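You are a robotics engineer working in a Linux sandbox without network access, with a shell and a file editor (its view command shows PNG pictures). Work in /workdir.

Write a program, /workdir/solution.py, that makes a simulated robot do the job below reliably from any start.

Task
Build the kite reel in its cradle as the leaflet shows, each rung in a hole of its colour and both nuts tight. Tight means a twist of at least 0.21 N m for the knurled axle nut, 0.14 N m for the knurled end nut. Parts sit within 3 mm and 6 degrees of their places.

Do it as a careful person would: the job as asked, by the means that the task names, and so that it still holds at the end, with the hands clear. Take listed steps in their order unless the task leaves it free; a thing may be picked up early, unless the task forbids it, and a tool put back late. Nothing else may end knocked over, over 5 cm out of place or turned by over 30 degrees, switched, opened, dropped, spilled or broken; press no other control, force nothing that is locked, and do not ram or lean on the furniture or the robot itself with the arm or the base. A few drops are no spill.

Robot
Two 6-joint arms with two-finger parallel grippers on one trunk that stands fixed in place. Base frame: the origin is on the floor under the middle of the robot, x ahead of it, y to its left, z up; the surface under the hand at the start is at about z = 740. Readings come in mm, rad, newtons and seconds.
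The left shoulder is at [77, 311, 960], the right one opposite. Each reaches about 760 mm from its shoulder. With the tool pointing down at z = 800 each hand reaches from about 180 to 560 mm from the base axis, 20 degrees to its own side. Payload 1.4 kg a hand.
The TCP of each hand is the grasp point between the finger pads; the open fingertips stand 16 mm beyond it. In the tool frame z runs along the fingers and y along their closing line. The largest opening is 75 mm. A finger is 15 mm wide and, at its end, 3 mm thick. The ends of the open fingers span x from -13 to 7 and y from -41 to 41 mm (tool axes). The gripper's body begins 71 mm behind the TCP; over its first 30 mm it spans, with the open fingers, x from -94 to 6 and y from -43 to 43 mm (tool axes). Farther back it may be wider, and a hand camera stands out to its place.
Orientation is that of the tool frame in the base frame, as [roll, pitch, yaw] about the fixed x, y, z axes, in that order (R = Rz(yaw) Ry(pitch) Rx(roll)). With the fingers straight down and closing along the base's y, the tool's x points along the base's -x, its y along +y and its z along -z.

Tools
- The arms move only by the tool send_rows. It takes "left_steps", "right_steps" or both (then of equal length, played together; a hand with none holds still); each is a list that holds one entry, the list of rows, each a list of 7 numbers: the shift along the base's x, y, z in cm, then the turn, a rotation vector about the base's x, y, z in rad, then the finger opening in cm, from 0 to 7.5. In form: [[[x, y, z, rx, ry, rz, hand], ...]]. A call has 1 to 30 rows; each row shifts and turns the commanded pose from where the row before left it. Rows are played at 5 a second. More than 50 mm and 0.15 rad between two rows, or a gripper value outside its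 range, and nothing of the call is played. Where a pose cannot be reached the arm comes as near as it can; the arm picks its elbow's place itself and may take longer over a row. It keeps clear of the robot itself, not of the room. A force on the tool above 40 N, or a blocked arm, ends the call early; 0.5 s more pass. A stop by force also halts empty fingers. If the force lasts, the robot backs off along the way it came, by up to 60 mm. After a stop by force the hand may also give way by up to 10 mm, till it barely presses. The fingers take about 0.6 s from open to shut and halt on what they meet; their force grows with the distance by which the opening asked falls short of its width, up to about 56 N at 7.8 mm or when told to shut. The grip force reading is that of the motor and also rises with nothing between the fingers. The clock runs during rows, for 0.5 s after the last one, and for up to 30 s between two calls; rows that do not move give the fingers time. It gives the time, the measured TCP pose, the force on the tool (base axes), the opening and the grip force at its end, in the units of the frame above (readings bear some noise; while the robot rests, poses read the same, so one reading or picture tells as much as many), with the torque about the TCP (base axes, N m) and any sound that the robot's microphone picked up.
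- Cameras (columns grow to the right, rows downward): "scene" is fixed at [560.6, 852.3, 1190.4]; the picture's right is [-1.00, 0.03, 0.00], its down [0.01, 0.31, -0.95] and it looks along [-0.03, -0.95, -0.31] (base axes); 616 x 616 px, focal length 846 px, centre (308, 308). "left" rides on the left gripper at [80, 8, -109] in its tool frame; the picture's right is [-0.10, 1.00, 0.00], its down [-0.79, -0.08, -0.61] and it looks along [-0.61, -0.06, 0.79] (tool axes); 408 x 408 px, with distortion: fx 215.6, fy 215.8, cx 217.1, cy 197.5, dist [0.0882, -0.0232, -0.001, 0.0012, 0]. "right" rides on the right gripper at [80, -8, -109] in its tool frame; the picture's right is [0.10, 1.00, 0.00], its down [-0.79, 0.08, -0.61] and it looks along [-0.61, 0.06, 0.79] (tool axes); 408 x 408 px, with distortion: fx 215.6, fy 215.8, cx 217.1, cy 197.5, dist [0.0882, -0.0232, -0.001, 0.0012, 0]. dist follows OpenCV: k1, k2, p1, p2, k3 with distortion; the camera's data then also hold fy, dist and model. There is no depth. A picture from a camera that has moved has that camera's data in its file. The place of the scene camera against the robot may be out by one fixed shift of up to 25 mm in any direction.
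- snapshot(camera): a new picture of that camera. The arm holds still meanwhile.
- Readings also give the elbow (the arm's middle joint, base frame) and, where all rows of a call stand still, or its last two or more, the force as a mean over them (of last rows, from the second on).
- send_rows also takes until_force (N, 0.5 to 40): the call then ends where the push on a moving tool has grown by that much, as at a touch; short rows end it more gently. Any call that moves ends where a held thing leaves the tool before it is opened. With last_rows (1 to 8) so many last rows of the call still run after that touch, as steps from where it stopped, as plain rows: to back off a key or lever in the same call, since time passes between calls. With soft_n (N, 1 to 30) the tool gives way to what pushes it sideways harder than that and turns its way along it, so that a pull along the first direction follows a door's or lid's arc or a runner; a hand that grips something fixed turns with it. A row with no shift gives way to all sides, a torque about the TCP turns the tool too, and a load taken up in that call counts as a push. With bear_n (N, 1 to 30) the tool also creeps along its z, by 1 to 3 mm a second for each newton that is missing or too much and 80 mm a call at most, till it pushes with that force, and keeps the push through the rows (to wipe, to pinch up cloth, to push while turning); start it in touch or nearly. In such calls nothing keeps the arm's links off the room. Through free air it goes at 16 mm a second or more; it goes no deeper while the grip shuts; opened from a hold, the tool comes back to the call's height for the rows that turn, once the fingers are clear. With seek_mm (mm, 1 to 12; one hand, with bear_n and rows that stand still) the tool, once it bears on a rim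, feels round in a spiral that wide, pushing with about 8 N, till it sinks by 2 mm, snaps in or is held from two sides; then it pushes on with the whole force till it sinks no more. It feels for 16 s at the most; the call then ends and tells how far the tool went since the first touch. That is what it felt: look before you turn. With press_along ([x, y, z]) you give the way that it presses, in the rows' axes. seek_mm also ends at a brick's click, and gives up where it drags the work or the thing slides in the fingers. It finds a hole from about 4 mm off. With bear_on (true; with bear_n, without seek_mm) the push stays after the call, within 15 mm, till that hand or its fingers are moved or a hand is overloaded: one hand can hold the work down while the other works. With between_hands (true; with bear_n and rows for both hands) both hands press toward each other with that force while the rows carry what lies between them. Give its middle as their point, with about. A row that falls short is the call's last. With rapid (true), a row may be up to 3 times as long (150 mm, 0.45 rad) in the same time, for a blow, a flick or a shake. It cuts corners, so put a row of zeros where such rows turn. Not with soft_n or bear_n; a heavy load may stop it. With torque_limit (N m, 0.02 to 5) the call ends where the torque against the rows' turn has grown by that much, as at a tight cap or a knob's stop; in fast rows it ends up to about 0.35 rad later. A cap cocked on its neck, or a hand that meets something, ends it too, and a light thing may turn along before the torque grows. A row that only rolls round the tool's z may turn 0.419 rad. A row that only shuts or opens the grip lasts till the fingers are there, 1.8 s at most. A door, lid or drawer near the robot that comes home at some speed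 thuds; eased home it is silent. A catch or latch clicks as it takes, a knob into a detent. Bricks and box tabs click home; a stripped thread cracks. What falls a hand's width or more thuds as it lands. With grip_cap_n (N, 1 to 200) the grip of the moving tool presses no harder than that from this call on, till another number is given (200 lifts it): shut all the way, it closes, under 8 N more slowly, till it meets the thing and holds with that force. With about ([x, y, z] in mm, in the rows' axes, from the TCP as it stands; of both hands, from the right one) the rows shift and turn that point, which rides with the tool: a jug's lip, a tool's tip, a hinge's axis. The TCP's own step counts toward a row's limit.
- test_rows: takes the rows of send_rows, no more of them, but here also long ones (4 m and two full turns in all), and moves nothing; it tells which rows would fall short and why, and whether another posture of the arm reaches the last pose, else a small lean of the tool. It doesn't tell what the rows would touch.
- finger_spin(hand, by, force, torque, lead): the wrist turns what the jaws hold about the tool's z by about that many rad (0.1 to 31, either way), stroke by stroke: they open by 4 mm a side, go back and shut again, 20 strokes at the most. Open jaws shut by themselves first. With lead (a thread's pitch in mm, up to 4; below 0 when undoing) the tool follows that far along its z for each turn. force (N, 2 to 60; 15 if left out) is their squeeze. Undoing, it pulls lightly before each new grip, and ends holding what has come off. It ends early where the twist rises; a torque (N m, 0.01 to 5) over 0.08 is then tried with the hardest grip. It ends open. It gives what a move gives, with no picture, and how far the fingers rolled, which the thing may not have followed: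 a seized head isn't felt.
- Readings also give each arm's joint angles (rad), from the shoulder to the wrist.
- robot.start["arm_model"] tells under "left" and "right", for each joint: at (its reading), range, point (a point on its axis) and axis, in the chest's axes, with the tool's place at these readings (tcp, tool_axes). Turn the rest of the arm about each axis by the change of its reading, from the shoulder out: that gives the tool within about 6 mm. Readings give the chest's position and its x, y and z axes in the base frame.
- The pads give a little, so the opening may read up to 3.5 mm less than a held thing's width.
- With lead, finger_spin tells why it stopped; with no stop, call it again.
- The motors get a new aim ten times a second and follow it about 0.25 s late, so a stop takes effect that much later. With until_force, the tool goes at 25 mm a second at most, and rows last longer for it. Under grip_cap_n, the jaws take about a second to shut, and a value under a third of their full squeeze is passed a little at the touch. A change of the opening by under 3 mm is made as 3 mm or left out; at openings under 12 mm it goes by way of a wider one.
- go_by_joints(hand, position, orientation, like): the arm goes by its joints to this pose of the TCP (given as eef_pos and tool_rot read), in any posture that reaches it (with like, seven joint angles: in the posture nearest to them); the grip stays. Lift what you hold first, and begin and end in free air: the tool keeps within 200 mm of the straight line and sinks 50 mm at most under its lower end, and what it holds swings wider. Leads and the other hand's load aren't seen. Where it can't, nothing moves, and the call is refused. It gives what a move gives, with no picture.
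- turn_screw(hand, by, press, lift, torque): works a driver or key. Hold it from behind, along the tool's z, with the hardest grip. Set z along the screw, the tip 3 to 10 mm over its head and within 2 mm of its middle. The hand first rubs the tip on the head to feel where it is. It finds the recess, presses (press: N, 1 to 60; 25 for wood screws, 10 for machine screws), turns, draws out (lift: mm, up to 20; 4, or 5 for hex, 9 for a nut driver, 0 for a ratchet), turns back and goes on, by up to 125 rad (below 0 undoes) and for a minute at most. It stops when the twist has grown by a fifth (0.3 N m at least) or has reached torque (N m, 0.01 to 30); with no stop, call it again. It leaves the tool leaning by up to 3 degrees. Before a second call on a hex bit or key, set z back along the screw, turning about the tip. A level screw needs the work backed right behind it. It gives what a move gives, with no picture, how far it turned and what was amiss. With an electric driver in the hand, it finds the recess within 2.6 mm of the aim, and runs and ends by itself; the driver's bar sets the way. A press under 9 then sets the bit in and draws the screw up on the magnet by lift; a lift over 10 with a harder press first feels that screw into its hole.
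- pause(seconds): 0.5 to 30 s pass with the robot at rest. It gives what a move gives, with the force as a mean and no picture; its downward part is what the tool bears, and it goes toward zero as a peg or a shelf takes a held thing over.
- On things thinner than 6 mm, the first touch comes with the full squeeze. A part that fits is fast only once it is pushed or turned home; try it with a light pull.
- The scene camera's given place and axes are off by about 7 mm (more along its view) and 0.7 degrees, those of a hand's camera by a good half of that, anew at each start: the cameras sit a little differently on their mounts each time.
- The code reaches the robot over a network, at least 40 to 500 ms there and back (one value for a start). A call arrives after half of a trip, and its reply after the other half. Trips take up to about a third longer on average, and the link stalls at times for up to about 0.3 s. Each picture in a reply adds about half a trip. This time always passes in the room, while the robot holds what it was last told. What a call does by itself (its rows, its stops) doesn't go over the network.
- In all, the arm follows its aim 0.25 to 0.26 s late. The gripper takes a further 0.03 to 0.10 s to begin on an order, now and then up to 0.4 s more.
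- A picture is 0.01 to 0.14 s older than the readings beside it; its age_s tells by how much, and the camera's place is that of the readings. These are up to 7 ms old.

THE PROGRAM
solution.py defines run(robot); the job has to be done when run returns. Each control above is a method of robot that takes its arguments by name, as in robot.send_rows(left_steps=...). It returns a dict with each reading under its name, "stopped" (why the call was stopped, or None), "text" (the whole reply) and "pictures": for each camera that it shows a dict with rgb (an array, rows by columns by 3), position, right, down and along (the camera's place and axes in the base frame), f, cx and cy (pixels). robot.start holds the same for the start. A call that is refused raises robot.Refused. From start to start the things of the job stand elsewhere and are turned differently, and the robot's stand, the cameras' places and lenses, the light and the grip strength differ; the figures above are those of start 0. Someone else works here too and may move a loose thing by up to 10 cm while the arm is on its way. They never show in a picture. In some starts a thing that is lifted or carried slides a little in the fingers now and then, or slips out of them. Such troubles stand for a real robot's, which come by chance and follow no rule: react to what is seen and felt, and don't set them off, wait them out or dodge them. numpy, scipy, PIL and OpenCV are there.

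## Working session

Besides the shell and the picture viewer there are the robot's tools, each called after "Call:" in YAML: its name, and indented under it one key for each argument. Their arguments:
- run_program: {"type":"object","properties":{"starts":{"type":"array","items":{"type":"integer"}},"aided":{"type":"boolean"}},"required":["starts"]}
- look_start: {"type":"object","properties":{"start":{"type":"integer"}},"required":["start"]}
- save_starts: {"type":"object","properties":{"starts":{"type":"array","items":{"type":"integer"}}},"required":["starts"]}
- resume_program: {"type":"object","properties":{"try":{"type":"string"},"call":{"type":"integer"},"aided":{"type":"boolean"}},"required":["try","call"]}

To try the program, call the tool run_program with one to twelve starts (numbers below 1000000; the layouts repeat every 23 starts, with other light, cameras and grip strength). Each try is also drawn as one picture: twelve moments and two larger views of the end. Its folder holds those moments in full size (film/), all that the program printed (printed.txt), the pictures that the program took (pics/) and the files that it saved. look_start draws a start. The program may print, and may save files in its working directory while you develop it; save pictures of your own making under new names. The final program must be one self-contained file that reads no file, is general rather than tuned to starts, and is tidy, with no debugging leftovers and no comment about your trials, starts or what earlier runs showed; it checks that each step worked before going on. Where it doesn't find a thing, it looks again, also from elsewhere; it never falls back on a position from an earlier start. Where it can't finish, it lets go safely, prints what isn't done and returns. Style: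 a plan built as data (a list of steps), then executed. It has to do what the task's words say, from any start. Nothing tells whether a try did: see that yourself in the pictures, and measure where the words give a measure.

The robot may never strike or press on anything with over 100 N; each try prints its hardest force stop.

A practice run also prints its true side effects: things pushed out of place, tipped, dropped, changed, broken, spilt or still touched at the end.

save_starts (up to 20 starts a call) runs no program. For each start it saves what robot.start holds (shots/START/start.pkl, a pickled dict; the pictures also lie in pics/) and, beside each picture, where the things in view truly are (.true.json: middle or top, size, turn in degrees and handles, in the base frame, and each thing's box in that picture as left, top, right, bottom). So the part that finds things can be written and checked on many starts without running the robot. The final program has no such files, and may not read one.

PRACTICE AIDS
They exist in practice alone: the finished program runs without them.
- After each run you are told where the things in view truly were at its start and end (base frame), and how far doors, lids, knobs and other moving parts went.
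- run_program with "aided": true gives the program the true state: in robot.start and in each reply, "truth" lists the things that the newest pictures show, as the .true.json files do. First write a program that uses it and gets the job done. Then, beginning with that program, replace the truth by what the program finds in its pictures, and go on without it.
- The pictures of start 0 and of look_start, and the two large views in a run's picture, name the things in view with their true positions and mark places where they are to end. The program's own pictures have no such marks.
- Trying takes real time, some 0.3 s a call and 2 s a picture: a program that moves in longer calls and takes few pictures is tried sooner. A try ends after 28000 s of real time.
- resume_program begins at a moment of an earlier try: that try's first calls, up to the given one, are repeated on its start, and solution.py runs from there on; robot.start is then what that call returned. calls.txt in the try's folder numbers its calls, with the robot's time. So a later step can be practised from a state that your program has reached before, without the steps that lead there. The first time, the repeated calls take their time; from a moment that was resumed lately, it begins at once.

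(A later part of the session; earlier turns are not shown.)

```bash
cd /workdir; cat src/70_grips* src/80_plan* src/90_run*
```

```text
# ----------------------------------------------------------------------------
# Choosing grips
# ----------------------------------------------------------------------------
LEAST_ROOM = 1.8
HEADINGS = turn(Z, rad(np.arange(0, 360, 5)))
HOVER = (30, 33)
RETREAT = (55, 8)
STROKE_STEP = rad(7.5)


@dataclass
class Seat:
    """Where a part is to rest, the heights over that at which it may catch, and the marks of the reel to steer by."""
    pose: np.ndarray
    snags: list
    marks: list

    @property
    def rise(self):
        return self.snags[0]


@dataclass
class Choice:
    """A way to take a part: with which arm, the tool's pose in the part's frame, and how wide to open."""
    cost: float
    arm: Arm
    part: Part
    grip: np.ndarray
    opening: float


def grip_pose(kind, tilt, bite, lead):
    tool = leaning(0, rad(tilt))
    return shift(-lead, 0, kind.height / 2 - bite - carry(tool, FINGER.corners)[:, 2].min()) @ tool


def grips(kind, tilts, bites, leads):
    """Grips in the kind's own frame, each with a cost for being less liked, the cheapest first."""
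    ranked = [(i + 3 * j + k, grip_pose(kind, tilt, bite, lead))
              for (i, tilt), (j, bite), (k, lead) in product(enumerate(tilts), enumerate(bites), enumerate(leads))]
    return sorted(ranked, key=lambda entry: entry[0])


def release_height(kind, grip):
    """How far above its seat a part is let go, so that the fingers stay clear of what it will rest on."""
    return max(0.0, 0.5 - kind.height / 2 - carry(grip, FINGER.corners)[:, 2].min())


def way_in(tools):
    """The poses that a hand passes to take a part and lift it."""
    return np.stack([drawn(tools, *way) for way in ((0, 0), (0, 6), (12, 16), HOVER, (0, 30))], -3)


def way_down(tools, rise):
    """The poses that a hand passes to lower a part and leave it."""
    heights = np.linspace(0, rise + 10, int(rise / 35) + 3)
    return np.stack([drawn(tools, 0, up) for up in heights] + [drawn(tools, *RETREAT)], -3)


def strain(arm, ways, cloud, opening):
    """For each way through tool poses, how tight, awkward and stretched it is; infinite where the arm can't follow it."""
    q, possible = arm.model.solve(ways)
    able, cost = possible.all(-1), np.full(len(ways), np.inf)
    solids = hand_solids(arm.hand, opening)
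    if able.any():
        able[able] = arm.clearance(q[able, 0], cloud, solids) > LEAST_ROOM
    if able.any():
        q = q[able]
        room = arm.clearance(q.reshape(-1, 6), cloud, solids).reshape(q.shape[:2])
        tight = np.where(room > LEAST_ROOM, np.maximum(12 - room, 0) ** 2 / 12, np.inf).mean(1)
        cost[able] = tight + 2 * (q[..., 4] ** 2).max(1) + 0.45 / q[..., 2].min(1) ** 2
    return cost


def seating_costs(arm, kind, grip, seat, cloud):
    """The tool's pose on letting go and its strain, for each heading."""
    tools = drawn(seat.pose @ HEADINGS @ grip, 0, release_height(kind, grip))
    return tools, strain(arm, way_down(tools, seat.rise), cloud, kind.width + 12)


def blindness(arm, tools, part, screens):
    """A cost for each tool pose from which other parts hide this one from the hand's camera."""
    eyes = place(np.stack([tools, drawn(tools, *HOVER)]) @ arm.model.mount).reshape(-1, 3)
    near = [solid for solid in screens if solid.distance(place(part.pose)) < 170]
    hidden = np.any([solid.hides(eyes, place(part.pose), 2.0) for solid in near] + [np.zeros(len(eyes), bool)], 0)
    return 4 * hidden.reshape(2, -1).sum(0)


def choose(shop, parts, seat=None):
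    """The easiest way to take one of the parts to the seat, or without a seat just to lift it; None if there is none."""
    kind, best, lowest_cost = parts[0].kind, None, np.inf
    ranked = grips(kind, kind.tilts, kind.bites, kind.leads)
    if seat is None:
        ranked += grips(kind, (35, 20, 5), kind.bites[:2], (4,)) + grips(kind, (72, 77, 82), (10,), (12,))
    clouds = {(arm, part): shop.cloud(arm, part) for arm in shop.arms for part in parts}
    screens = {part: shop.screens(part) for part in parts}
    for (rank, grip), arm in product(ranked, shop.arms):
        onward = None if seat else 0.0
        for part, (narrow, spare) in product(parts, enumerate((18, 10))):
            for flip in (0, np.pi) if kind.reversible and tilt_of(part.pose) > 1 else (0,):
                if rank + 2 * narrow + (2 if onward is None else np.min(onward)) > lowest_cost:
                    continue
                options = turn(X, flip) @ HEADINGS @ grip
                cost = rank + 2 * narrow + strain(arm, way_in(part.pose @ options), clouds[arm, part], kind.width + spare)
                if cost.min() >= lowest_cost:
                    continue
                if onward is None:
                    onward = seating_costs(arm, kind, grip, seat, clouds[arm, part])[1]
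                    onward = np.tile(onward.reshape(kind.turns, -1).min(0), kind.turns)
                cost += onward + blindness(arm, part.pose @ options, part, screens[part])
                if cost.min() < lowest_cost:
                    lowest_cost = cost.min()
                    best = Choice(lowest_cost, arm, part, options[cost.argmin()], kind.width + spare)
    return best


def handy(shop, kind, seat, pose):
    """Whether a part of that kind could be taken to the seat if it lay at that pose."""
    part, later = Part(kind, pose), copy(shop)
    later.parts = [other for other in shop.parts if other.fitted or other.kind is not kind] + [part]
    return choose(later, [part], seat) is not None


def choose_strokes(shop, nut, travel):
    """The arm and its poses in the nut's frame for turning it clockwise, from the start of a stroke to its end."""
    best, headings = (np.inf, None, None), turn(Z, STROKE_STEP * np.arange(48))
    for arm, (rank, tilt) in product(shop.arms, enumerate((68, 62, 56))):
        options = headings @ grip_pose(nut.kind, tilt, nut.kind.bites[0] + 1, 4.5)
        tools = nut.pose @ options
        ways = np.stack([tools, drawn(tools, 0, -travel), drawn(tools, *HOVER)], -3)
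        cost = strain(arm, ways, shop.cloud(arm, nut), nut.kind.width + 12)
        for count in range(6, 15, 2):
            strokes = (np.arange(len(tools))[:, None] - np.arange(count + 1)) % len(tools)
            total = cost[strokes].max(1) + 0.7 * rank + 90 / count
            if total.min() < best[0]:
                best = (total.min(), arm, options[strokes[total.argmin()]])
    return best[1:]


@dataclass
class Drag:
    """A way to pull a flat part along under the shut fingertips: the tool's poses and how far the part goes."""
    arm: Arm
    part: Part
    tools: np.ndarray
    pull: np.ndarray


def touching(arm, spot):
    """Tool poses, rolled as need be to keep the camera up, with the shut fingertips on the spot."""
    sway, tilt, roll = rad(np.array(list(product(range(-60, 61, 10), range(40, 71, 5), range(-105, 106, 15)))).T)
    tools = leaning(arm.bearing(spot) + sway, tilt, roll)
    tips = carry(tools, np.vstack([finger.corners[:6] for finger in hand_solids(arm.hand, 0)[:2]]))
    return shift(spot - tips[np.arange(len(tips)), tips[..., 2].argmin(1)]) @ tools


def pulling(arm, spot, pull, cloud):
    """The easiest tool poses that take the fingertips from the spot along the pull, or None. The hand may rear up on the way."""
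    tools = touching(arm, spot)
    cost = strain(arm, np.stack([tools, drawn(tools, 0, 8), drawn(tools, *HOVER)], -3), cloud, 0)
    tools = tools[np.argsort(cost)[:min(40, np.isfinite(cost).sum())]]
    share, facing = np.linspace(0, 1, 8), turn(Z, arm.bearing(spot))
    swings = facing @ turn(Y, np.outer(rad([0, 10, 20]), share)) @ inverse(facing)
    moves = shift(spot + np.outer(share, pull * [1, 1, 0])) @ swings @ shift(-spot)
    ways = (moves[:, None] @ tools[:, None]).reshape(-1, len(share), 4, 4)
    cost = strain(arm, np.concatenate([drawn(ways[:, -1:], 0, pull[2]), ways, drawn(ways[:, -1:], 0, 25)], 1), cloud, 0)
    return shift(0, 0, share * pull[2]) @ ways[cost.argmin()] if np.isfinite(cost).any() else None


def choose_drag(shop, part):
    """A way to pull a flat part to a bare spot from which it can be lifted, or None.

    The fingertips press behind its middle, so that it tips late at an edge and its bore catches them if they slide."""
    kind, middle = part.kind, place(part.pose)
    spots = GRID[::3, ::3].reshape(-1, 3) + [0, 0, kind.height / 2 - 8]
    pulls = (spots - middle)[shop.bench.room(shop.standing(part))[::3, ::3].ravel() > kind.radius + 3]
    pulls = pulls[(norm(pulls, axis=1) > 30) & (norm(pulls, axis=1) < 150)]
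    in_the_way = np.vstack([other.points() for other in shop.standing(part)] + [GRID[shop.bench.cradle]])
    in_the_way = in_the_way[in_the_way[:, 2] < middle[2] + kind.height] - middle
    for arm in sorted(shop.arms, key=lambda arm: norm(middle - place(arm.model.base))):
        cloud, out = shop.cloud(arm, part), norm((middle + pulls - place(arm.model.base))[:, :2], axis=1)
        remote = np.where(out < 710, norm(pulls, axis=1) + 3 * np.maximum(out - 650, 0), np.inf)
        while np.isfinite(remote).any():
            pull = pulls[remote.argmin()]
            remote[norm(pulls - pull, axis=1) < 20] = np.inf
            if norm((in_the_way - np.linspace(0.2, 1, 9)[:, None, None] * pull)[..., :2], axis=-1).min() < kind.radius:
                continue
            spots = middle + [0, 0, kind.drums[0].high] - kind.radius * np.outer([0.55, 0.3, 0.05], unit(pull * [1, 1, 0]))
            tools = next((tools for spot in spots if (tools := pulling(arm, spot, pull, cloud)) is not None), None)
            if tools is not None and handy(shop, kind, None, shift(middle + pull)):
                return Drag(arm, part, tools, pull)
    return None


# ----------------------------------------------------------------------------
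# The plan
# ----------------------------------------------------------------------------
ATTEMPTS = 5


@dataclass
class Fit:
    """Puts a part on the axle or into a hole, its middle at that height over the bottom cheek."""
    kind: Kind
    height: float
    hole: int = None

    def __str__(self):
        return f"fit the {self.kind.name}" + ("" if self.hole is None else f" in hole {self.hole}")

    def seat(self, disc):
        foot = DISC_TOP + self.height - self.kind.height / 2
        if self.hole is not None:
            return Seat(disc @ shift(HOLES[self.hole] + [0, 0, self.height]), [DISC_TOP - foot], RINGS)
        snags = [level - foot for level in (AXLE_TOP, AXLE_SHOULDER, PIN_TOP) if level > foot + 4 and (level != PIN_TOP or self.kind is CHEEK)]
        return Seat(disc @ shift(0, 0, self.height), snags or [AXLE_TOP - foot], SLEEVED_AXLE if foot > AXLE_TOP - 20 else AXLE)

    def do(self, shop):
        if not shop.loose(self.kind):
            raise Lost(f"no {self.kind.name} is to be seen")
        seat, part = self.seat(shop.disc), shop.loose(self.kind)[0]
        choice = choose(shop, shop.loose(self.kind), seat)
        if choice is None:
            bring_near(shop, part, partial(handy, shop, self.kind, seat))
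            choice = choose(shop, shop.loose(self.kind), seat)
        if choice is None:
            raise Trouble(f"no arm can bring the {self.kind.name} to its place")
        arm, part = choice.arm, choice.part
        take(shop, choice)
        try:
            put(shop, arm, seat)
            part.fitted = sits(shop, part, [each.look() for each in shop.arms if each is arm or seat.marks is not RINGS])
        except Lost as trouble:
            print(f"Looking for it, as {trouble}.")
            part.pose = seat.pose
        shop.park(shop.other(arm))
        shop.park(arm)
        part.fitted = part.fitted or sits(shop, part, shop.inspect(place(seat.pose)), sure=0.36)
        if not part.fitted:
            raise Lost(f"the {self.kind.name} does not sit in its place")


@dataclass
class Tighten:
    """Turns a nut down its thread to about that height, till it takes that twist from fingers with that squeeze."""
    kind: Kind
    height: float
    pitch: float
    twist: float
    squeeze: float

    def __str__(self):
        return f"tighten the {self.kind.name}"

    def do(self, shop):
        nut = next(part for part in shop.parts if part.kind is self.kind)
        tight = tighten(shop, nut, self)
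        for arm in shop.arms:
            shop.park(arm)
        if not tight:
            raise Trouble(f"the {self.kind.name} does not get tight")


@dataclass
class Gather:
    """Brings parts nearer while the reel is still low, where they would be out of reach at their turn."""
    fits: list

    def __str__(self):
        return "gather the far parts"

    def do(self, shop):
        for k, fit in enumerate(self.fits):
            later = copy(shop)
            later.parts = [part for part in shop.parts if all(part.kind is not done.kind for done in self.fits[:k])]
            later.parts += [Part(done.kind, done.seat(shop.disc).pose, True) for done in self.fits[:k]]
            for part in shop.loose(fit.kind) if fit.hole is None else ():
                suits = partial(handy, later, fit.kind, fit.seat(shop.disc))
                if not suits(part.pose):
                    bring_near(shop, part, suits)


def make_plan(disc):
    """The leaflet's steps. The far holes come first, as the hand has to pass over the near ones."""
    holes = np.argsort(-carry(disc, HOLES)[:, 0])
    steps = [
        Fit(HUB, 25.0),
        *(Fit(RUNGS[HOLE_COLOURS[hole]], 24.3, hole) for hole in holes),
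        Fit(CHEEK, 61.0),
        Fit(STEEL, 74.3),
        Fit(AXLE_NUT, 90.3),
        Tighten(AXLE_NUT, 83.3, pitch=1.25, twist=0.27, squeeze=50),
        Fit(GUARD, 92.8),
        Fit(SLEEVE, 130.3),
        Fit(NYLON, 167.3),
        Fit(END_NUT, 186.3),
        Tighten(END_NUT, 180.3, pitch=1.0, twist=0.185, squeeze=42),
    ]
    return [Gather([step for step in steps if isinstance(step, Fit)]), *steps]


def stand_down(shop):
    """Sets down what is held and parks both arms."""
    for arm in sorted(shop.arms, key=lambda arm: arm.load is not None):
        if arm.load:
            set_down(shop, arm)
        shop.park(arm)


def carry_out(shop, step):
    """Does a step; after trouble it clears the hands, looks over the bench anew and tries again."""
    for attempt in range(ATTEMPTS):
        try:
            if attempt:
                stand_down(shop)
                shop.survey_again()
            return step.do(shop)
        except Trouble as trouble:
            print(f"Could not {step} yet: {trouble}.")
    if not isinstance(step, Gather):
        raise Trouble(f"{ATTEMPTS} tries to {step} failed")
    stand_down(shop)


def run(robot):
    shop, to_do = Workshop(robot), ["find the reel and its parts"]
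    try:
        for arm in shop.arms:
            shop.park(arm)
        for arm in shop.arms:
            shop.calibrate_arm(arm)
        shop.take_stock()
        to_do = make_plan(shop.disc)
        while to_do:
            carry_out(shop, to_do[0])
            del to_do[0]
        print("The reel is built.")
    except Exception as trouble:
        print(f"Stopped: {trouble}. Not done: {'; '.join(map(str, to_do))}.")
        with suppress(Trouble, robot.Refused):
            stand_down(shop)
```

```bash
cd /workdir; cat src/75_handling*
```

```text
# ----------------------------------------------------------------------------
# Taking parts and putting them in
# ----------------------------------------------------------------------------
CLEAR_OF_ENTRY = 7.0
HOME = 1.1
# Ways in which a part may have slipped in the fingers: along the tool's x and z, and round the closing line.
SLIPS = [(0, 0, 0), (5, 3, 0), (-5, -3, 0), (9, 6, 0), (-3, 5, 0), (0, 0, 14), (0, 0, -14), (5, 3, 14), (5, 3, -14)]


def go_to(shop, arm, tool, without=None):
    q, possible = arm.model.solve(tool, spare=0.0)
    if not possible:
        raise Trouble(f"the {arm.hand} arm cannot reach that far")
    arm.travel(q, shop.cloud(arm, without))


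def recheck(shop, part, views, spread, anchored=True):
    """Corrects a part's pose by new views; false if it doesn't show there."""
    subject = Subject(part.kind.drums, part.pose, spread, shop.screens(part), (9,))
    fit_poses(views, [subject], anchored)
    there = agreement(subject) > 0.25
    part.pose = subject.pose if there else part.pose
    return there


def follow(shop, part, tool, views):
    """The tool's pose, shifted as far as the views correct the part's; None if they don't show it."""
    before, level, upright = place(part.pose), bed_of(part), tilt_of(part.pose) < 0.1
    spread = leeway(2.5, 1.0, 0.5, 1.0 * (part.kind is CHEEK) + 1e-3) if upright else leeway(2.5, 2.5, 5)
    if not recheck(shop, part, views, spread):
        return None
    moved = place(part.pose) - before
    return shift(*moved[:2], bed_of(part) - level if upright else moved[2]) @ tool


def hover_over(shop, arm, part, tool):
    """Brings the hand near a part and looks; returns the view and the tool's corrected pose.

    A part that doesn't show is lost, unless other views have found it there again since."""
    shop.park(shop.other(arm))
    go_to(shop, arm, drawn(tool, *HOVER), part)
    view = arm.look()
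    seen = follow(shop, part, tool, [view])
    if seen is None and not any(norm(spot - place(part.pose)) < 4 for spot in shop.unseen):
        shop.unseen.append(place(part.pose))
        raise Lost(f"the {part.kind.name} is no longer where it was")
    return view, tool if seen is None else seen


def take(shop, choice):
    """Grips a part, looking at it on the way, and lifts it. A thin one is pinched with the fingertips on its bed."""
    arm, part, kind = choice.arm, choice.part, choice.part.kind
    sink = 2.5 * (kind.thin and not release_height(kind, choice.grip))
    arm.set_fingers(choice.opening)
    first, tool = hover_over(shop, arm, part, part.pose @ choice.grip)
    tool = drawn(tool, 0, -sink)
    arm.sync()
    arm.slide(drawn(tool, 0, 8))
    for _ in range(2):
        arm.settle(tool, step=6, within=1.2)
        tool = follow(shop, part, tool, [arm.look(), first])
        if tool is None or norm(place(arm.tool) - place(tool)) < 2.0:
            break
    arm.set_fingers(0, grip_cap_n=kind.squeeze)
    if not -4.0 < arm.gap - kind.width < 3.0:
        arm.set_fingers(choice.opening)
        arm.slide(drawn(arm.aimed, *HOVER))
        raise Lost(f"the fingers did not close on the {kind.name}")
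    part.pose = part.pose @ turn(X, np.pi * (choice.grip[2, 2] > 0))
    arm.load, arm.grasp = part, inverse(arm.tool) @ part.pose
    arm.grasp[1, 3] = 0.0
    arm.slide(drawn(arm.aimed, 0, 32), step=7)


def drag(shop, way):
    """Presses the shut fingertips on a flat part and pulls it along."""
    arm, part = way.arm, way.part
    arm.set_fingers(0)
    tools = hover_over(shop, arm, part, way.tools[0])[1] @ inverse(way.tools[0]) @ way.tools
    arm.settle(drawn(tools[0], 0, 6))
    part.pose = shift(way.pull) @ part.pose
    poses = [arm.aimed, *drawn(tools, 0, -7)]
    arm.play(arm.model.solve(np.vstack([line(a, b, 7) for a, b in zip(poses, poses[1:])]))[0], hold=1)
    arm.slide(drawn(arm.aimed, 0, 35), hold=1)


def watch(shop, arm, mark):
    """Brings the other arm's camera to see the load and the mark under it, across this arm's line of sight."""
    watcher, kind = shop.other(arm), arm.load.kind
    skin = kind.skin[kind.skin[:, 2] < 25 - kind.height / 2]
    rim = skin[norm(skin[:, :2], axis=1) > 0.55 * min(kind.drums[0].radius, 16)]
    rim = carry(arm.tool @ arm.grasp, rim[::1 + len(rim) // 25])
    below = mark + circle(6, count=6)
    middle = (mark + place(arm.tool @ arm.grasp)) / 2
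    watcher.set_fingers(0)
    q = watcher.viewpoints(middle + np.r_[np.eye(3), -np.eye(3)] * max(35, kind.radius), (160, 340),
                           rad([-22 if kind.thin else 10, 48 if kind is CHEEK else 35]), watcher.bearing(mark) + rad([-70, 70]), roll=0.3, count=9000)
    eyes = place(watcher.model.tool(q) @ watcher.model.mount)
    screens = [solid.at(arm.tool) for solid in hand_solids(arm.hand, arm.gap)] + shop.screens()[:-1]
    screens = [solid for solid in screens if solid.distance(mark) < 150]
    seen = [1 - np.mean([np.any([solid.hides(eyes, point, 1.0) for solid in screens], 0) for point in points], 0) for points in (rim, below)]
    rays, own = unit((eyes - mark) * [1, 1, 0]), unit((place(arm.tool @ arm.model.mount) - mark) * [1, 1, 0])
    merit = seen[0] * (seen[1] + 0.1) * np.abs(np.cross(rays, own)[:, 2]) / norm(eyes - mark, axis=1)
    merit *= np.minimum(unit(eyes - mark)[:, 2], 0.55) if kind is CHEEK else 1
    cloud = shop.cloud(watcher)
    for batch in np.array_split(q[np.argsort(-merit)], len(q) // 100 + 1) if len(q) else ():
        free = batch[watcher.clearance(batch, cloud) > 27]
        if len(free):
            return watcher.travel(free[0], cloud)
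    raise Trouble(f"the {watcher.hand} camera finds no place to watch from")


def seated(arm, seat):
    """The tool's pose, near its present one, that stands the load upright on the seat."""
    kind, held = arm.load.kind, arm.tool @ arm.grasp
    swing = np.cross(held[:3, 2], [0, 0, 1])
    swing = unit(swing) * max(tilt_of(held) - rad(1.2), 0)
    swing[2] = ((yaw_of(seat) - yaw_of(held) + np.pi / 8) % (np.pi / 4) - np.pi / 8) * (kind is CHEEK)
    tool, foot = nudge(np.r_[0, 0, 0, swing]) @ arm.tool, shift(0, 0, -kind.height / 2)
    return shift(place(seat @ foot) - place(tool @ arm.grasp @ foot)) @ tool


def play_in_hand(arm):
    """A gripped part may slide along the pads and swing about their closing line, but hardly across them."""
    pads = turn(Z, np.arctan2(-arm.grasp[1, 0], arm.grasp[1, 1]))[:3, :3]
    return np.kron(np.eye(2), pads) @ np.diag([2.5, 0.35, 2.0, *rad([1.2, 3, 2 * (arm.load.kind is CHEEK) + 1e-3])])


def locate_load(shop, arm, seat, views):
    """Corrects the grasp by what the views show of the load; returns the seat's pose as they see it."""
    kind, middle, fits = arm.load.kind, place(arm.grasp), []
    screens = views[0].own_hand + (shop.screens() if seat.marks is RINGS else [])
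    for x, z, swing in SLIPS:
        grasp = shift(middle * [1, 0, 1] + [x, 0, z]) @ turn(Y, rad(swing)) @ shift(-middle) @ arm.grasp
        held = Subject(kind.drums, arm.tool @ grasp, play_in_hand(arm), screens, (0 if kind.thin else 9, 9))
        marks = Subject(seat.marks, shop.disc, leeway(2.5, 1.0, 0.1, 2) if seat.marks is RINGS else leeway(3, 0.5, 0.1), screens, (9,))
        fit_poses(views, [held, marks])
        fits.append((agreement(held), held.pose, marks.pose))
        if fits[0][0] > 0.52:
            break
    score, held, reel = max(fits, key=lambda fit: fit[0] + 0.1 * (fit is fits[0]))
    if score < 0.2:
        raise Trouble(f"the {kind.name} does not show in the fingers")
    arm.grasp = inverse(arm.tool) @ held
    return reel @ inverse(shop.disc) @ seat.pose


def line_up(shop, arm, seat, offset):
    """Hovers the load over its entry as both cameras see it; returns the seat's pose as they see it."""
    for _ in range(4):
        pose = shift(offset) @ locate_load(shop, arm, seat, [arm.look(), shop.other(arm).look()])
        entry = drawn(seated(arm, pose), 0, seat.rise)
        if tilt_of(arm.tool @ arm.grasp) > rad(11):
            raise Trouble(f"the {arm.load.kind.name} has swung in the fingers")
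        near = norm((place(entry) - place(arm.tool))[:2]) < 3 and norm(rotation_between(entry, arm.tool)) < rad(2.5)
        arm.sync()
        arm.slide(drawn(entry, 0, CLEAR_OF_ENTRY + 3), step=6)
        arm.sync()
        arm.slide(drawn(entry, 0, CLEAR_OF_ENTRY - 3 * near), step=4, hold=1)
        if near:
            break
    arm.sync()
    return pose


def over(tool, goal):
    return tool[2, 3] - goal[2, 3]


def lower(arm, goal, snags):
    """Lowers the load toward the goal till it catches, gently past the snags; returns how far short it stays."""
    stops = np.r_[np.subtract(snags, 4), np.subtract(snags, 8), -3]
    while (left := over(arm.tool, goal)) > HOME:
        height = over(arm.aimed, goal)
        if left - height > (2.8 if np.abs(stops - height).min() < 3 else 4.5):
            break
        arm.slide(drawn(goal, 0, max(height - 16, -3, *stops[stops < height - 1.5])), step=6)
    return left


def stir(arm, size, press):
    """Presses the load down while circling it once and twisting it to and fro."""
    middle = drawn(arm.aimed, 0, over(arm.tool, arm.aimed) - press)
    axis, phase = shift(place(middle @ arm.grasp)), np.linspace(0, 2 * np.pi, 8)
    ring = shift(size * np.cos(phase), size * np.sin(phase), 0) @ axis @ turn(Z, rad(1.5 * size) * np.sin(phase)) @ inverse(axis)
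    arm.play(arm.model.solve(np.vstack([ring @ middle, [middle]]))[0])
    arm.slide(drawn(middle, 0, min(press - 2, over(arm.tool, middle))))


def work_in(arm, goal, snags):
    """Lowers the load and works it free where it catches; returns how far short of the goal it stays."""
    left, sizes = lower(arm, goal, snags), [1.5, 2.5]
    if left > HOME and arm.load.kind in RUNGS.values():
        arm.slide(drawn(arm.aimed, 0, over(arm.tool, arm.aimed) + 1.5))
        arm.feel_for_hole()
        return over(arm.tool, goal)
    while left > HOME and sizes:
        size = sizes.pop(0)
        stir(arm, size, 4 + 2 * size * (left < snags[0] - 10))
        before, left = left, lower(arm, goal, snags)
        sizes = [1.5, 2.5] if left < before - 8 else sizes
    return left


def is_home(shop, arm, seat, left, release):
    """Whether a load that stays that far short of its goal is in; the cameras judge where a catch feels much the same."""
    if seat.marks is AXLE or release > 0 or left > 8:
        return left <= (HOME if arm.load.kind is CHEEK else 3.5)
    arm.slide(drawn(arm.aimed, 0, max(over(arm.tool, arm.aimed) - 0.5, 0)), hold=1)
    pose = locate_load(shop, arm, seat, [arm.look(), shop.other(arm).look()])
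    return over(arm.tool @ arm.grasp, pose) < min(3.2, 0.55 * seat.rise)


def let_go(arm, pose):
    """Opens the fingers on a part that rests at the pose, and draws them away."""
    part, arm.load = arm.load, None
    part.pose = pose
    arm.set_fingers(min(part.kind.width + 12, 75))
    arm.sync()
    arm.slide(drawn(arm.tool, *RETREAT), hold=1)
    return part


def insert(shop, arm, seat, tool):
    """Carries the load to its seat with the tool turned that way and works it in; returns its pose there."""
    kind = arm.load.kind
    hover = drawn(tool, 0, seat.rise + CLEAR_OF_ENTRY - release_height(kind, inverse(arm.grasp)))
    go_to(shop, arm, drawn(hover, 0, 10 if arm.model.solve(drawn(hover, 0, 10))[1] else 3))
    arm.slide(hover, step=4, hold=1)
    watch(shop, arm, place(seat.pose) + [0, 0, seat.rise - kind.height / 2])
    for offset in np.vstack([np.zeros((2, 3)), circle(1.3, count=3)]):
        pose = line_up(shop, arm, seat, offset)
        release = release_height(kind, inverse(arm.grasp))
        upright, snags = drawn(seated(arm, pose), 0, release), np.subtract(seat.snags, release)
        for aside, spin in zip([np.zeros(3), *circle(1.2, count=5)[[0, 2, 4, 1, 3]]], rad([0, 1.5, -1.5, 3, -3, 0])):
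            goal = shift(aside) @ pose @ turn(Z, spin) @ inverse(pose) @ upright
            left = work_in(arm, goal, snags)
            if is_home(shop, arm, seat, left, release):
                return seat.pose @ turn(Z, rotation_between(seat.pose, pose)[2])
            if left > snags[0] - 16:
                break
            arm.slide(drawn(goal, 0, left + 9), step=5)
        arm.slide(drawn(goal, 0, snags[0] + CLEAR_OF_ENTRY + 2), step=7, hold=1)
    raise Trouble(f"the {kind.name} does not go in")


def withdraw(arm, seat):
    """Draws a load that is on its way into the seat straight up and out."""
    away = place(arm.tool @ arm.grasp) - place(seat.pose)
    if norm(away[:2]) < 12 and away[2] < seat.rise + CLEAR_OF_ENTRY:
        arm.slide(drawn(arm.aimed, 0, seat.rise + CLEAR_OF_ENTRY + 2 - away[2]), step=7, hold=1)


def put(shop, arm, seat):
    """Puts the load in its seat and lets go. Where that fails, the hand comes again with another heading."""
    kind, steps = arm.load.kind, np.arange(len(HEADINGS))
    shunned = np.where(steps % (len(steps) // kind.turns) > 0, np.inf, 0)
    for _ in range(3):
        tools, cost = seating_costs(arm, kind, inverse(arm.grasp), seat, shop.cloud(arm))
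        best = (cost + shunned).argmin()
        if np.isinf(cost + shunned).all():
            break
        try:
            pose = insert(shop, arm, seat, tools[best])
        except Lost:
            raise
        except Trouble as trouble:
            print(f"Backing off, as {trouble}.")
        else:
            return let_go(arm, pose)
        withdraw(arm, seat)
        shop.park(shop.other(arm))
        shunned += np.maximum(20 - 3 * np.abs((steps - best + 36) % 72 - 36), 0)
    raise Trouble(f"the {kind.name} cannot be seated from this grip")


def sits(shop, part, views, sure=0.25):
    """Whether the views show the part upright at the height it should have. Notes how the reel has turned."""
    screens = shop.screens(part)
    seen = Subject(part.kind.drums, part.pose, leeway(1.5, 3, 2), screens)
    rings = Subject(RINGS, shop.disc, leeway(2, 1, 0.1, 2), screens)
    fit_poses(views, [seen, rings] if part.kind in RUNGS.values() else [seen], anchored=False)
    if part.kind in RUNGS.values() and agreement(rings) > 0.4:
        shop.disc = shop.disc @ turn(Z, rotation_between(shop.disc, rings.pose)[2])
    return agreement(seen) > sure and abs(over(seen.pose, part.pose)) < 3.5 and tilt_of(seen.pose) < rad(7)


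def centre_on(shop, arm, nut, stroke):
    """Brings the open fingers round a nut on the axle and finds its middle from both ends of the stroke."""
    middle, spread = len(stroke) // 2, leeway(3, 2.5, 0.3)
    go_to(shop, arm, drawn(nut.pose @ stroke[middle], *HOVER), nut)
    views = [arm.look()]
    if not recheck(shop, nut, views, spread):
        raise Lost(f"the {nut.kind.name} is not on the axle")
    arm.settle(nut.pose @ stroke[middle], step=8, within=1.5)
    for swing in (stroke[middle:], stroke[::-1]):
        arm.play(arm.model.solve(nut.pose @ swing[1:])[0], hold=1)
        views.append(arm.look())
    recheck(shop, nut, views, spread, anchored=False)
    nut.pose = shift(place(nut.pose)) @ turn(Z, yaw_of(nut.pose))
    arm.settle(nut.pose @ stroke[0], step=4, within=1.0, tries=2)


def wring(arm, nut, stroke, thread, firm):
    """Grips a nut anew and turns it, quickly over the whole stroke or firmly and slowly; true if it resists."""
    way = arm.model.solve(nut.pose @ stroke)[0]
    back = way[np.abs(way - arm.aim).sum(1).argmin()::-1]
    arm.play([arm.aim, *back, way[0]], [nut.kind.width + 11] * (len(back) + 1) + [0], grip_cap_n=thread.squeeze * (1 if firm else 0.66))
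    if abs(arm.gap - nut.kind.width) > 4:
        raise Lost(f"the fingers did not close on the {nut.kind.name}")
    angles = STROKE_STEP * (np.arange(1, 21) / 4 if firm else np.arange(1, len(stroke)))
    sunk = np.minimum(thread.pitch * angles / (2 * np.pi), max(nut.pose[2, 3] - DISC_TOP - thread.height, 0))
    tools = shift(0, 0, -sunk) @ nut.pose @ turn(Z, -angles) @ stroke[0]
    nut.pose = shift(0, 0, -sunk[-1]) @ nut.pose
    try:
        arm.play(arm.model.solve(tools)[0], torque_limit=thread.twist * (1 if firm else 0.72))
    except Stopped as stop:
        return "torque" in str(stop)
    return False


def tighten(shop, nut, thread):
    """Turns a nut down its thread till it resists three strokes in a row, the last two with the full twist."""
    floor = DISC_TOP + thread.height
    arm, stroke = choose_strokes(shop, nut, max(nut.pose[2, 3] - floor, 0))
    if arm is None:
        raise Trouble(f"no arm can turn the {nut.kind.name}")
    arm.set_fingers(nut.kind.width + 11)
    centre_on(shop, arm, nut, stroke)
    turns = (1.2 * max(nut.pose[2, 3] - floor, 0) + 1.5) / thread.pitch
    resisted, strokes_left = 0, 2 * np.pi * turns / (STROKE_STEP * (len(stroke) - 1))
    try:
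        while resisted < 3 and strokes_left > -4:
            firm = resisted > 0 or strokes_left <= 0
            resisted = resisted + 1 if wring(arm, nut, stroke, thread, firm) else 0
            strokes_left -= (resisted == 0) * (0.4 if firm else 1)
    finally:
        arm.set_fingers(nut.kind.width + 11)
        arm.sync()
        arm.slide(drawn(arm.tool, *HOVER), hold=1)
    nut.pose[2, 3] = floor
    return resisted == 3 and sits(shop, nut, [arm.look()])


def bare_spots(shop, arm, radius):
    """Bare spots of the bench for a part of that radius, the near and roomy ones first, all some way apart."""
    spots, room = GRID[::3, ::3].reshape(-1, 3) * [1, 1, 0] + [0, 0, BENCH], shop.bench.room(shop.standing())[::3, ::3].ravel()
    out = norm((spots - place(arm.model.base))[:, :2], axis=1)
    remote = norm(spots - place(arm.tool), axis=1) + 3 * np.maximum(radius + 35 - room, 0) + 3 * np.maximum(out - 620, 0)
    remote[(room < radius + 8) | (norm((spots - place(shop.disc))[:, :2], axis=1) > 400)] = np.inf
    while np.isfinite(remote.min()):
        spot = spots[remote.argmin()]
        yield spot
        remote[norm(spots - spot, axis=1) < 30] = np.inf


def set_down(shop, arm, suits=None):
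    """Puts the load back, or else on a bare spot that suits: a rung on its side, other parts upright."""
    part, kind, cloud = arm.load, arm.load.kind, shop.cloud(arm)
    stance = turn(Y, np.pi / 2 * (kind in RUNGS.values())) @ turn(Z, np.pi - yaw_of(inverse(arm.grasp)))
    grip = stance @ inverse(arm.grasp)
    drop = max(0, 2.5 - lowest(kind, stance) - carry(grip, np.vstack([s.corners for s in arm.solids()[:2]]))[:, 2].min())
    spots = ((spot + [0, 0, lowest(kind, stance)], drop) for spot in islice(bare_spots(shop, arm, max(kind.radius, lowest(kind, turn(Y, np.pi / 2) @ stance))), 25))
    if suits is None and kind not in RUNGS.values() and tilt_of(part.pose) < 0.1:
        spots = chain([(place(part.pose), 1.0)], spots)
    for spot, drop in spots:
        tools = shift(spot + [0, 0, drop]) @ HEADINGS @ grip
        cost = strain(arm, way_down(tools, 10), cloud, kind.width + 12)
        tool, pose = tools[cost.argmin()], shift(spot) @ HEADINGS[cost.argmin()] @ stance
        if np.isfinite(cost.min()) and (suits is None or suits(pose)):
            go_to(shop, arm, drawn(tool, 0, 20))
            arm.settle(drawn(tool, 0, 10))
            lower(arm, tool, [4])
            return let_go(arm, pose)
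    raise Trouble(f"there is no room to set the {kind.name} down")


def bring_near(shop, part, suits):
    """Carries a part to a pose that suits, if there is a way; a flat one that no hand can lift is dragged first."""
    way = choose_drag(shop, part) if part.kind.height < 20 and choose(shop, [part]) is None else None
    if way:
        drag(shop, way)
        part = shop.find_again(part)
    choice = None if suits(part.pose) else choose(shop, [part])
    if choice:
        take(shop, choice)
        shop.find_again(set_down(shop, choice.arm, suits))
```

```bash
cd /workdir; cat src/30_vision* src/35_fit*
```

```text
# ----------------------------------------------------------------------------
# Pictures
# ----------------------------------------------------------------------------
# Bounds on log green, log red/green and log blue/green, all against the wood of the bottom cheek, and their softness.
PAINTS = {
    "red": ((-2.4, 0.4, 0.3), (0.40, 3.0, 0.22), (-0.25, 0.45, 0.15)),
    "green": ((-1.8, 0.4, 0.3), (-3.0, -0.36, 0.18), (-0.7, 0.10, 0.12)),
    "blue": ((-2.2, 0.4, 0.3), (-3.0, -0.35, 0.15), (0.60, 3.0, 0.20)),
    "yellow": ((-0.8, 1.2, 0.5), (-0.12, 0.15, 0.10), (-3.0, -0.55, 0.35)),
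    "brass": ((-1.6, 0.8, 0.5), (-0.05, 0.30, 0.10), (-3.0, -0.35, 0.25)),
    "pale": ((-0.6, 0.8, 0.5), (-0.08, 0.06, 0.07), (-0.25, 0.00, 0.11)),
    "steel": ((-0.8, 0.8, 0.6), (-0.27, -0.13, 0.08), (0.28, 0.50, 0.10)),
    "metal": ((-1.5, 0.8, 0.6), (-0.27, -0.08, 0.08), (0.20, 0.50, 0.12)),
    "nylon": ((0.1, 1.4, 0.8), (-0.27, -0.13, 0.08), (0.28, 0.50, 0.10)),
    "black": ((-3.0, -0.70, 0.35), (-0.30, -0.09, 0.08), (0.25, 0.60, 0.10)),
    "dark": ((-4.0, -0.70, 0.80), (-3.0, 3.0, 1.0), (-3.0, 3.0, 1.0)),
    "board": ((-1.6, -0.40, 0.20), (0.06, 0.35, 0.06), (0.0, 0.30, 0.10)),
}
SHINY = ("steel", "brass")
USUAL_WOOD = np.array([130.0, 100.0, 63.5])


def lookup(image, pixels):
    flat = pixels.reshape(-1, 2).astype(np.float32)
    rows = np.resize(flat, (len(flat) // 1024 + 1, 1024, 2))
    found = cv2.remap(image, rows, None, cv2.INTER_LINEAR, borderMode=cv2.BORDER_REPLICATE)
    return found.reshape((-1,) + image.shape[2:])[:len(flat)].reshape(pixels.shape[:-1] + image.shape[2:])


def camera_pose(picture):
    pose = shift(picture["position"])
    axes = np.array([picture["right"], picture["down"], picture["along"]], float).T
    pose[:3, :3] = Rotation.from_matrix(axes).as_matrix()
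    return pose


class View:
    """One picture of a hand's camera."""

    def __init__(self, picture, model, hand, gap, slack):
        self.model, self.hand, self.gap, self.slack = model, hand, gap, slack
        self.colour = cv2.GaussianBlur(np.asarray(picture["rgb"], np.float32), (0, 0), 0.7)
        self.focal = np.array([picture["f"], picture["fy"]])
        self.middle = np.array([picture["cx"], picture["cy"]])
        self.lens = np.array(picture["dist"], float)
        self.read_camera = camera_pose(picture)
        self.locate()

    def locate(self):
        self.q = self.model.true_joints(self.read_camera @ inverse(self.model.read_mount)) + self.slack
        self.tool = self.model.tool(self.q)
        self.camera = self.tool @ self.model.mount
        self.own_hand = [solid.at(self.tool) for solid in hand_solids(self.hand, self.gap)[:4]]
        self.paints = {}

    def project(self, points, camera=None):
        camera = self.camera if camera is None else camera
        local = (points - place(camera)) @ camera[:3, :3]
        flat = local[..., :2] / np.maximum(local[..., 2:], 1e-3)
        k1, k2, p1, p2, k3 = self.lens
        x, y = flat[..., 0], flat[..., 1]
        r2 = np.minimum(x * x + y * y, 2.6)
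        gain = 1 + r2 * (k1 + r2 * (k2 + r2 * k3))
        bent = [x * gain + 2 * p1 * x * y + p2 * (r2 + 2 * x * x), y * gain + 2 * p2 * x * y + p1 * (r2 + 2 * y * y)]
        return np.stack(bent, -1) * self.focal + self.middle

    def on_level(self, pixels, z):
        """Where the pixels' rays meet the level z."""
        flat = cv2.undistortPoints(((pixels - self.middle) / self.focal)[:, None], np.eye(3), self.lens)[:, 0]
        rays = np.c_[flat, np.ones(len(flat))] @ self.camera[:3, :3].T
        return place(self.camera) + rays * (z - self.camera[2, 3]) / np.minimum(rays[:, 2:], -1e-3)

    def inside(self, pixels, border=3):
        return ((pixels > border) & (pixels < np.array(self.colour.shape[1::-1]) - 1 - border)).all(-1)

    def shows(self, points, screens=()):
        """Which points lie in the picture and are hidden neither by the hand nor by the screens."""
        ahead = carry(inverse(self.camera), points)
        seen = (ahead[:, 2] > 0.55 * norm(ahead, axis=-1)) & self.inside(self.project(points))
        for solid in self.own_hand + list(screens):
            seen[seen] = ~solid.hides(points[seen], place(self.camera), 1.0)
        return seen

    def paint(self, name):
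        """How much each pixel looks like that paint, from 0 to 1."""
        if name not in self.paints:
            red, green, blue = np.moveaxis(np.log(self.colour / self.model.wood.astype(np.float32) + 0.06), -1, 0)
            self.paints[name] = np.prod([np.clip(1 - np.maximum(low - value, value - high) / soft, 0, 1) for value, (low, high, soft)
                                         in zip((green, red - green, blue - green), PAINTS[name])], axis=0)
        return self.paints[name]

    def edge_strength(self, pixels, outward, paint):
        """The contrast across each pixel, and how much it looks like the border of that paint, which may mirror others."""
        contrast = norm(lookup(self.colour, pixels + 0.7 * outward) - lookup(self.colour, pixels - 0.7 * outward), axis=-1)
        within, without = (lookup(self.paint(paint), pixels + s * outward) for s in (-1.7, 1.7))
        return contrast, contrast / (contrast + 8) * np.maximum(within - 0.6 * without, 0.25 * (paint in SHINY))


# ----------------------------------------------------------------------------
# Fitting the outlines of known things to pictures
# ----------------------------------------------------------------------------
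JOINT_PLAY = rad([0.06, 0.04, 0.04, 0.06, 0.12, 0.12])


class Trace:
    """The outline of a thing in one view, as far as it is not hidden."""

    def __init__(self, view, drums, pose, screens=(), step_px=2.5):
        self.view = view
        eye = carry(inverse(pose), place(view.camera)[None])[0]
        points, outward, paints = [np.zeros((0, 3))], [np.zeros((0, 2))], []
        for drum in drums:
            pixel = norm(eye - drum.middle) / view.focal[0]
            if not drum.shows_outline(eye, pixel):
                continue
            local, along = drum.outline(eye, step_px * pixel)
            world = carry(pose, local)
            pixels = view.project(world)
            across = unit(view.project(carry(pose, local + 0.1 * along)) - pixels) @ [[0, 1], [-1, 0]]
            across *= np.sign((across * (pixels - view.project(carry(pose, drum.middle[None])))).sum(1))[:, None]
            seen = view.inside(pixels) if isinstance(drum, Wire) else view.shows(world, screens)
            for other in drums:
                if other is not drum and other.solid:
                    seen &= ~other.solid.hides(local, eye, -0.3)
            points.append(local[seen])
            outward.append(across[seen])
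            paints += [drum.paint] * seen.sum()
        self.points, self.outward, self.paints = np.vstack(points), np.vstack(outward), np.array(paints)
        self.edges, self.weight = np.zeros((len(paints), 2)), np.zeros(len(paints))

    def strength(self, pixels):
        """Contrast and border likeness for pixels shaped (..., points, 2)."""
        contrast, score = np.zeros((2,) + pixels.shape[:-1])
        for paint in set(self.paints):
            mine = self.paints == paint
            contrast[..., mine], score[..., mine] = self.view.edge_strength(pixels[..., mine, :], self.outward[mine], paint)
        return contrast, score * self.view.inside(pixels)

    def best_slide(self, pixels, reach):
        """The shift in the picture that lays the outline best on what is seen."""
        steps = np.arange(-reach, reach + 0.1)
        slides = np.stack(np.meshgrid(steps, steps), -1).reshape(-1, 1, 2)
        score = self.strength(pixels + slides)[1].sum(-1) * (1 - 0.2 * (slides[:, 0] ** 2).sum(-1) / reach**2)
        return slides[score.argmax()]

    def snap(self, pixels, reach):
        """Finds the edge next to each outline point, to a fraction of a pixel."""
        steps = np.arange(-reach - 1, reach + 1.1, 0.5)
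        contrast, score = self.strength(pixels + steps[:, None, None] * self.outward)
        before, here, after = contrast[:-2], contrast[1:-1], contrast[2:]
        score = score[1:-1] * ((here >= before) & (here > after)) / (1 + 0.5 * (steps[1:-1, None] / reach) ** 2)
        best = score.argmax(0), np.arange(len(pixels))
        offset = 0.25 * (before - after)[best] / np.minimum((before - 2 * here + after)[best], -1e-6)
        self.edges = pixels + (steps[1:-1][best[0]] + np.clip(offset, -0.5, 0.5))[:, None] * self.outward
        self.weight = np.clip(4 * score[best] - 0.2, 0, 1)

    def misfit(self, pixels):
        return ((pixels - self.edges) * self.outward).sum(-1)


def ring_blobs(view):
    """Middles of the red and green patches of a picture, with 0 for red and 1 for green."""
    blobs = []
    for kind, paint in enumerate(("red", "green")):
        mask = (view.paint(paint) > 0.5).astype(np.uint8)
        for contour in cv2.findContours(mask, cv2.RETR_EXTERNAL, cv2.CHAIN_APPROX_NONE)[0]:
            m = cv2.moments(cv2.convexHull(contour))
            if 15 < m["m00"] < 2500:
                blobs.append((m["m10"] / m["m00"], m["m01"] / m["m00"], kind))
    return np.array(blobs).reshape(-1, 3)


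def guess_disc(view):
    """The pose of the bottom cheek from its wreath of coloured rings, or None."""
    blobs = ring_blobs(view)
    if len(blobs) < 5:
        return None
    spots = view.on_level(blobs[:, :2], DISC_TOP) @ [1, 1j, 0]
    holes = HOLES @ [1, 1j, 0]
    wrong = 99 * (np.arange(8)[:, None] % 2 != blobs[:, 2])
    best = (3.5, None, None, None)
    for i, j in np.argwhere(np.abs(spots[:, None] - spots) < 125):
        first = int(blobs[i, 2])
        for second in range(first + 1, first + 4):
            scale = (spots[j] - spots[i]) / (holes[second] - holes[first])
            if second % 2 == blobs[j, 2] and 0.8 < abs(scale) < 1.25:
                wreath = spots[i] + scale * (holes - holes[first])
                miss = np.abs(wreath[:, None] - spots) + wrong
                score = np.maximum(1 - miss.min(1) / 12, 0).sum()
                if score > best[0]:
                    best = (score, miss, wreath.mean(), np.angle(scale))
    _, miss, middle, yaw = best
    if miss is None:
        return None
    rough = shift(middle.real, middle.imag, DISC_TOP) @ turn(Z, yaw)
    hit = miss.min(1) < 10
    seen = blobs[miss.argmin(1)[hit], :2]
    fitted = least_squares(lambda x: np.r_[(view.project(carry(rough @ nudge(x), HOLES[hit])) - seen).ravel(), 5 * x[3:]],
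                           np.zeros(6), loss="soft_l1")
    return rough @ nudge(fitted.x)


def lay_on(view, drums, pose, slide=0):
    """The pose at which an outline lies on the edges of one view, or None if it finds too few."""
    for reach in (3, 2, 1.5):
        trace = Trace(view, drums, pose)
        if len(trace.points) < 40:
            return None
        pixels = view.project(carry(pose, trace.points))
        trace.snap(pixels + (trace.best_slide(pixels, slide) if slide else 0), reach)
        scale, slide = np.array([10, 10, 10, 0.1, 0.1, 0.1]), 0

        def misfit(x):
            return np.r_[trace.weight * trace.misfit(view.project(carry(pose @ nudge(x * scale), trace.points))), 0.2 * x]

        fitted = least_squares(misfit, least_squares(misfit, np.zeros(6)).x, loss="cauchy", f_scale=0.4)
        pose = pose @ nudge(fitted.x * scale)
    return pose if np.mean((trace.weight > 0.5) & (np.abs(fitted.fun[:-6]) < 0.6)) > 0.6 else None


def sight_disc(view):
    """The pose of the bottom cheek as this one view shows it, or None."""
    pose = guess_disc(view)
    return None if pose is None else lay_on(view, RINGS, pose)


def sight_fingers(view):
    """The two fingertips in the tool frame, and their pixels; None if they don't stand out."""
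    edges = finger_edges(view.gap)
    poses = [lay_on(view, [edge], view.tool, slide=22) for edge in edges]
    if any(pose is None for pose in poses):
        return None
    tips = np.array([edge.chain[3] for edge in edges])
    return tips, np.vstack([view.project(carry(pose, tip[None])) for pose, tip in zip(poses, tips)])


def calibrate(model, disc, rings, tips, loose):
    """Fits an arm's errors to (view, pixels) of the rings and (view, points, pixels) of its fingertips.

    Returns the disc's pose, refitted if it is loose, and how far the rings of each view remain off, in pixels."""
    read = np.array([view.read_camera for view, _ in rings]) @ inverse(model.read_mount)
    count, slack = len(model.SPREAD), np.array([view.slack for view, _ in rings])

    def moved(x):
        return disc @ shift(100 * x[-3] * loose, 100 * x[-2] * loose, 0) @ turn(Z, 0.3 * x[-1] * loose)

    def misfit(x):
        model.set(model.EXPECTED + x[:count] * model.SPREAD)
        cameras = model.tool(model.true_joints(read) + slack + x[count:-3].reshape(-1, 6) * JOINT_PLAY) @ model.mount
        holes = carry(moved(x), HOLES)
        off = [view.project(holes, camera) - pixels for (view, pixels), camera in zip(rings, cameras)]
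        off += [view.project(points, model.mount) - pixels for view, points, pixels in tips]
        return np.r_[np.concatenate(off).ravel() / 0.2, x]

    start = np.r_[(model.errors - model.EXPECTED) / model.SPREAD, np.zeros(6 * len(rings) + 3)]
    fitted = least_squares(misfit, start, method="lm").x
    return moved(fitted), misfit(fitted)[:16 * len(rings)].reshape(-1, 16).std(1) * 0.2


@dataclass
class Subject:
    """A thing to be fitted, how far its pose may be off, what may hide it, and how many pixels to search in each view."""
    drums: list
    pose: np.ndarray
    spread: np.ndarray
    screens: list = ()
    search: tuple = (6,)
    support: list = ()

    @property
    def solids(self):
        return [drum.solid.at(self.pose) for drum in self.drums if drum.solid]


def leeway(across, along, tilt, spin=1e-3):
    return np.diag([across, across, along, *rad([tilt, tilt, spin])])


CAMERA_PLAY = np.r_[1.0, 1.0, 1.0, rad([0.17] * 3)]


def fit_poses(views, subjects, anchored=True):
    """Moves the subjects until their outlines lie on the edges of all views.

    If anchored, the first view sets the frame; the other cameras may be off a little. Each subject's
    support becomes, for each view, the number of outline points that show and the share that found an edge."""
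    starts, count = [subject.pose for subject in subjects], 6 * len(subjects)
    x = np.zeros(count + 6 * len(views))

    def poses(x):
        cameras = [view.camera @ nudge(off * CAMERA_PLAY * (k > 0 or not anchored))
                   for k, (view, off) in enumerate(zip(views, x[count:].reshape(-1, 6)))]
        return [start @ nudge(s.spread @ off) for s, start, off in zip(subjects, starts, x.reshape(-1, 6))], cameras

    def outlines(x):
        things, cameras = poses(x)
        return [trace.view.project(carry(things[i], trace.points), cameras[k]) for i, k, trace in traces]

    def misfit(x):
        off = [trace.weight * trace.misfit(pixels) for (_, _, trace), pixels in zip(traces, outlines(x))]
        return np.concatenate(off + [np.zeros(0)])

    for reach in (2.5, 2.0, 1.5):
        traces = [(i, k, Trace(view, s.drums, s.pose, [*s.screens, *(b for o in subjects if o is not s for b in o.solids)]))
                  for i, s in enumerate(subjects) for k, view in enumerate(views)]
        traces = [entry for entry in traces if len(entry[2].points) > 5]
        for (i, k, trace), pixels in zip(traces, outlines(x)):
            search = np.resize(subjects[i].search, len(views))[k] * (reach > 2)
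            trace.snap(pixels + (trace.best_slide(pixels, search) if search else 0), reach)
        for softness in (20.0, 1.2, 0.6) if reach > 2 else (0.6, 0.5):
            off = misfit(x)
            slopes = np.stack([(misfit(x + 1e-3 * step) - off) / 1e-3 for step in np.eye(len(x))], -1)
            weighted = slopes.T / (1 + (off / softness) ** 2)
            x = x - np.linalg.solve(weighted @ slopes + 0.5 * np.eye(len(x)), weighted @ off + 0.5 * x)
        for subject, pose in zip(subjects, poses(x)[0]):
            subject.pose = pose
    for subject in subjects:
        subject.support = np.zeros((len(views), 2))
    for (i, k, trace), pixels in zip(traces, outlines(x)):
        subjects[i].support[k] = len(pixels), np.mean(trace.weight / (1 + (trace.misfit(pixels) / 0.9) ** 4))
```

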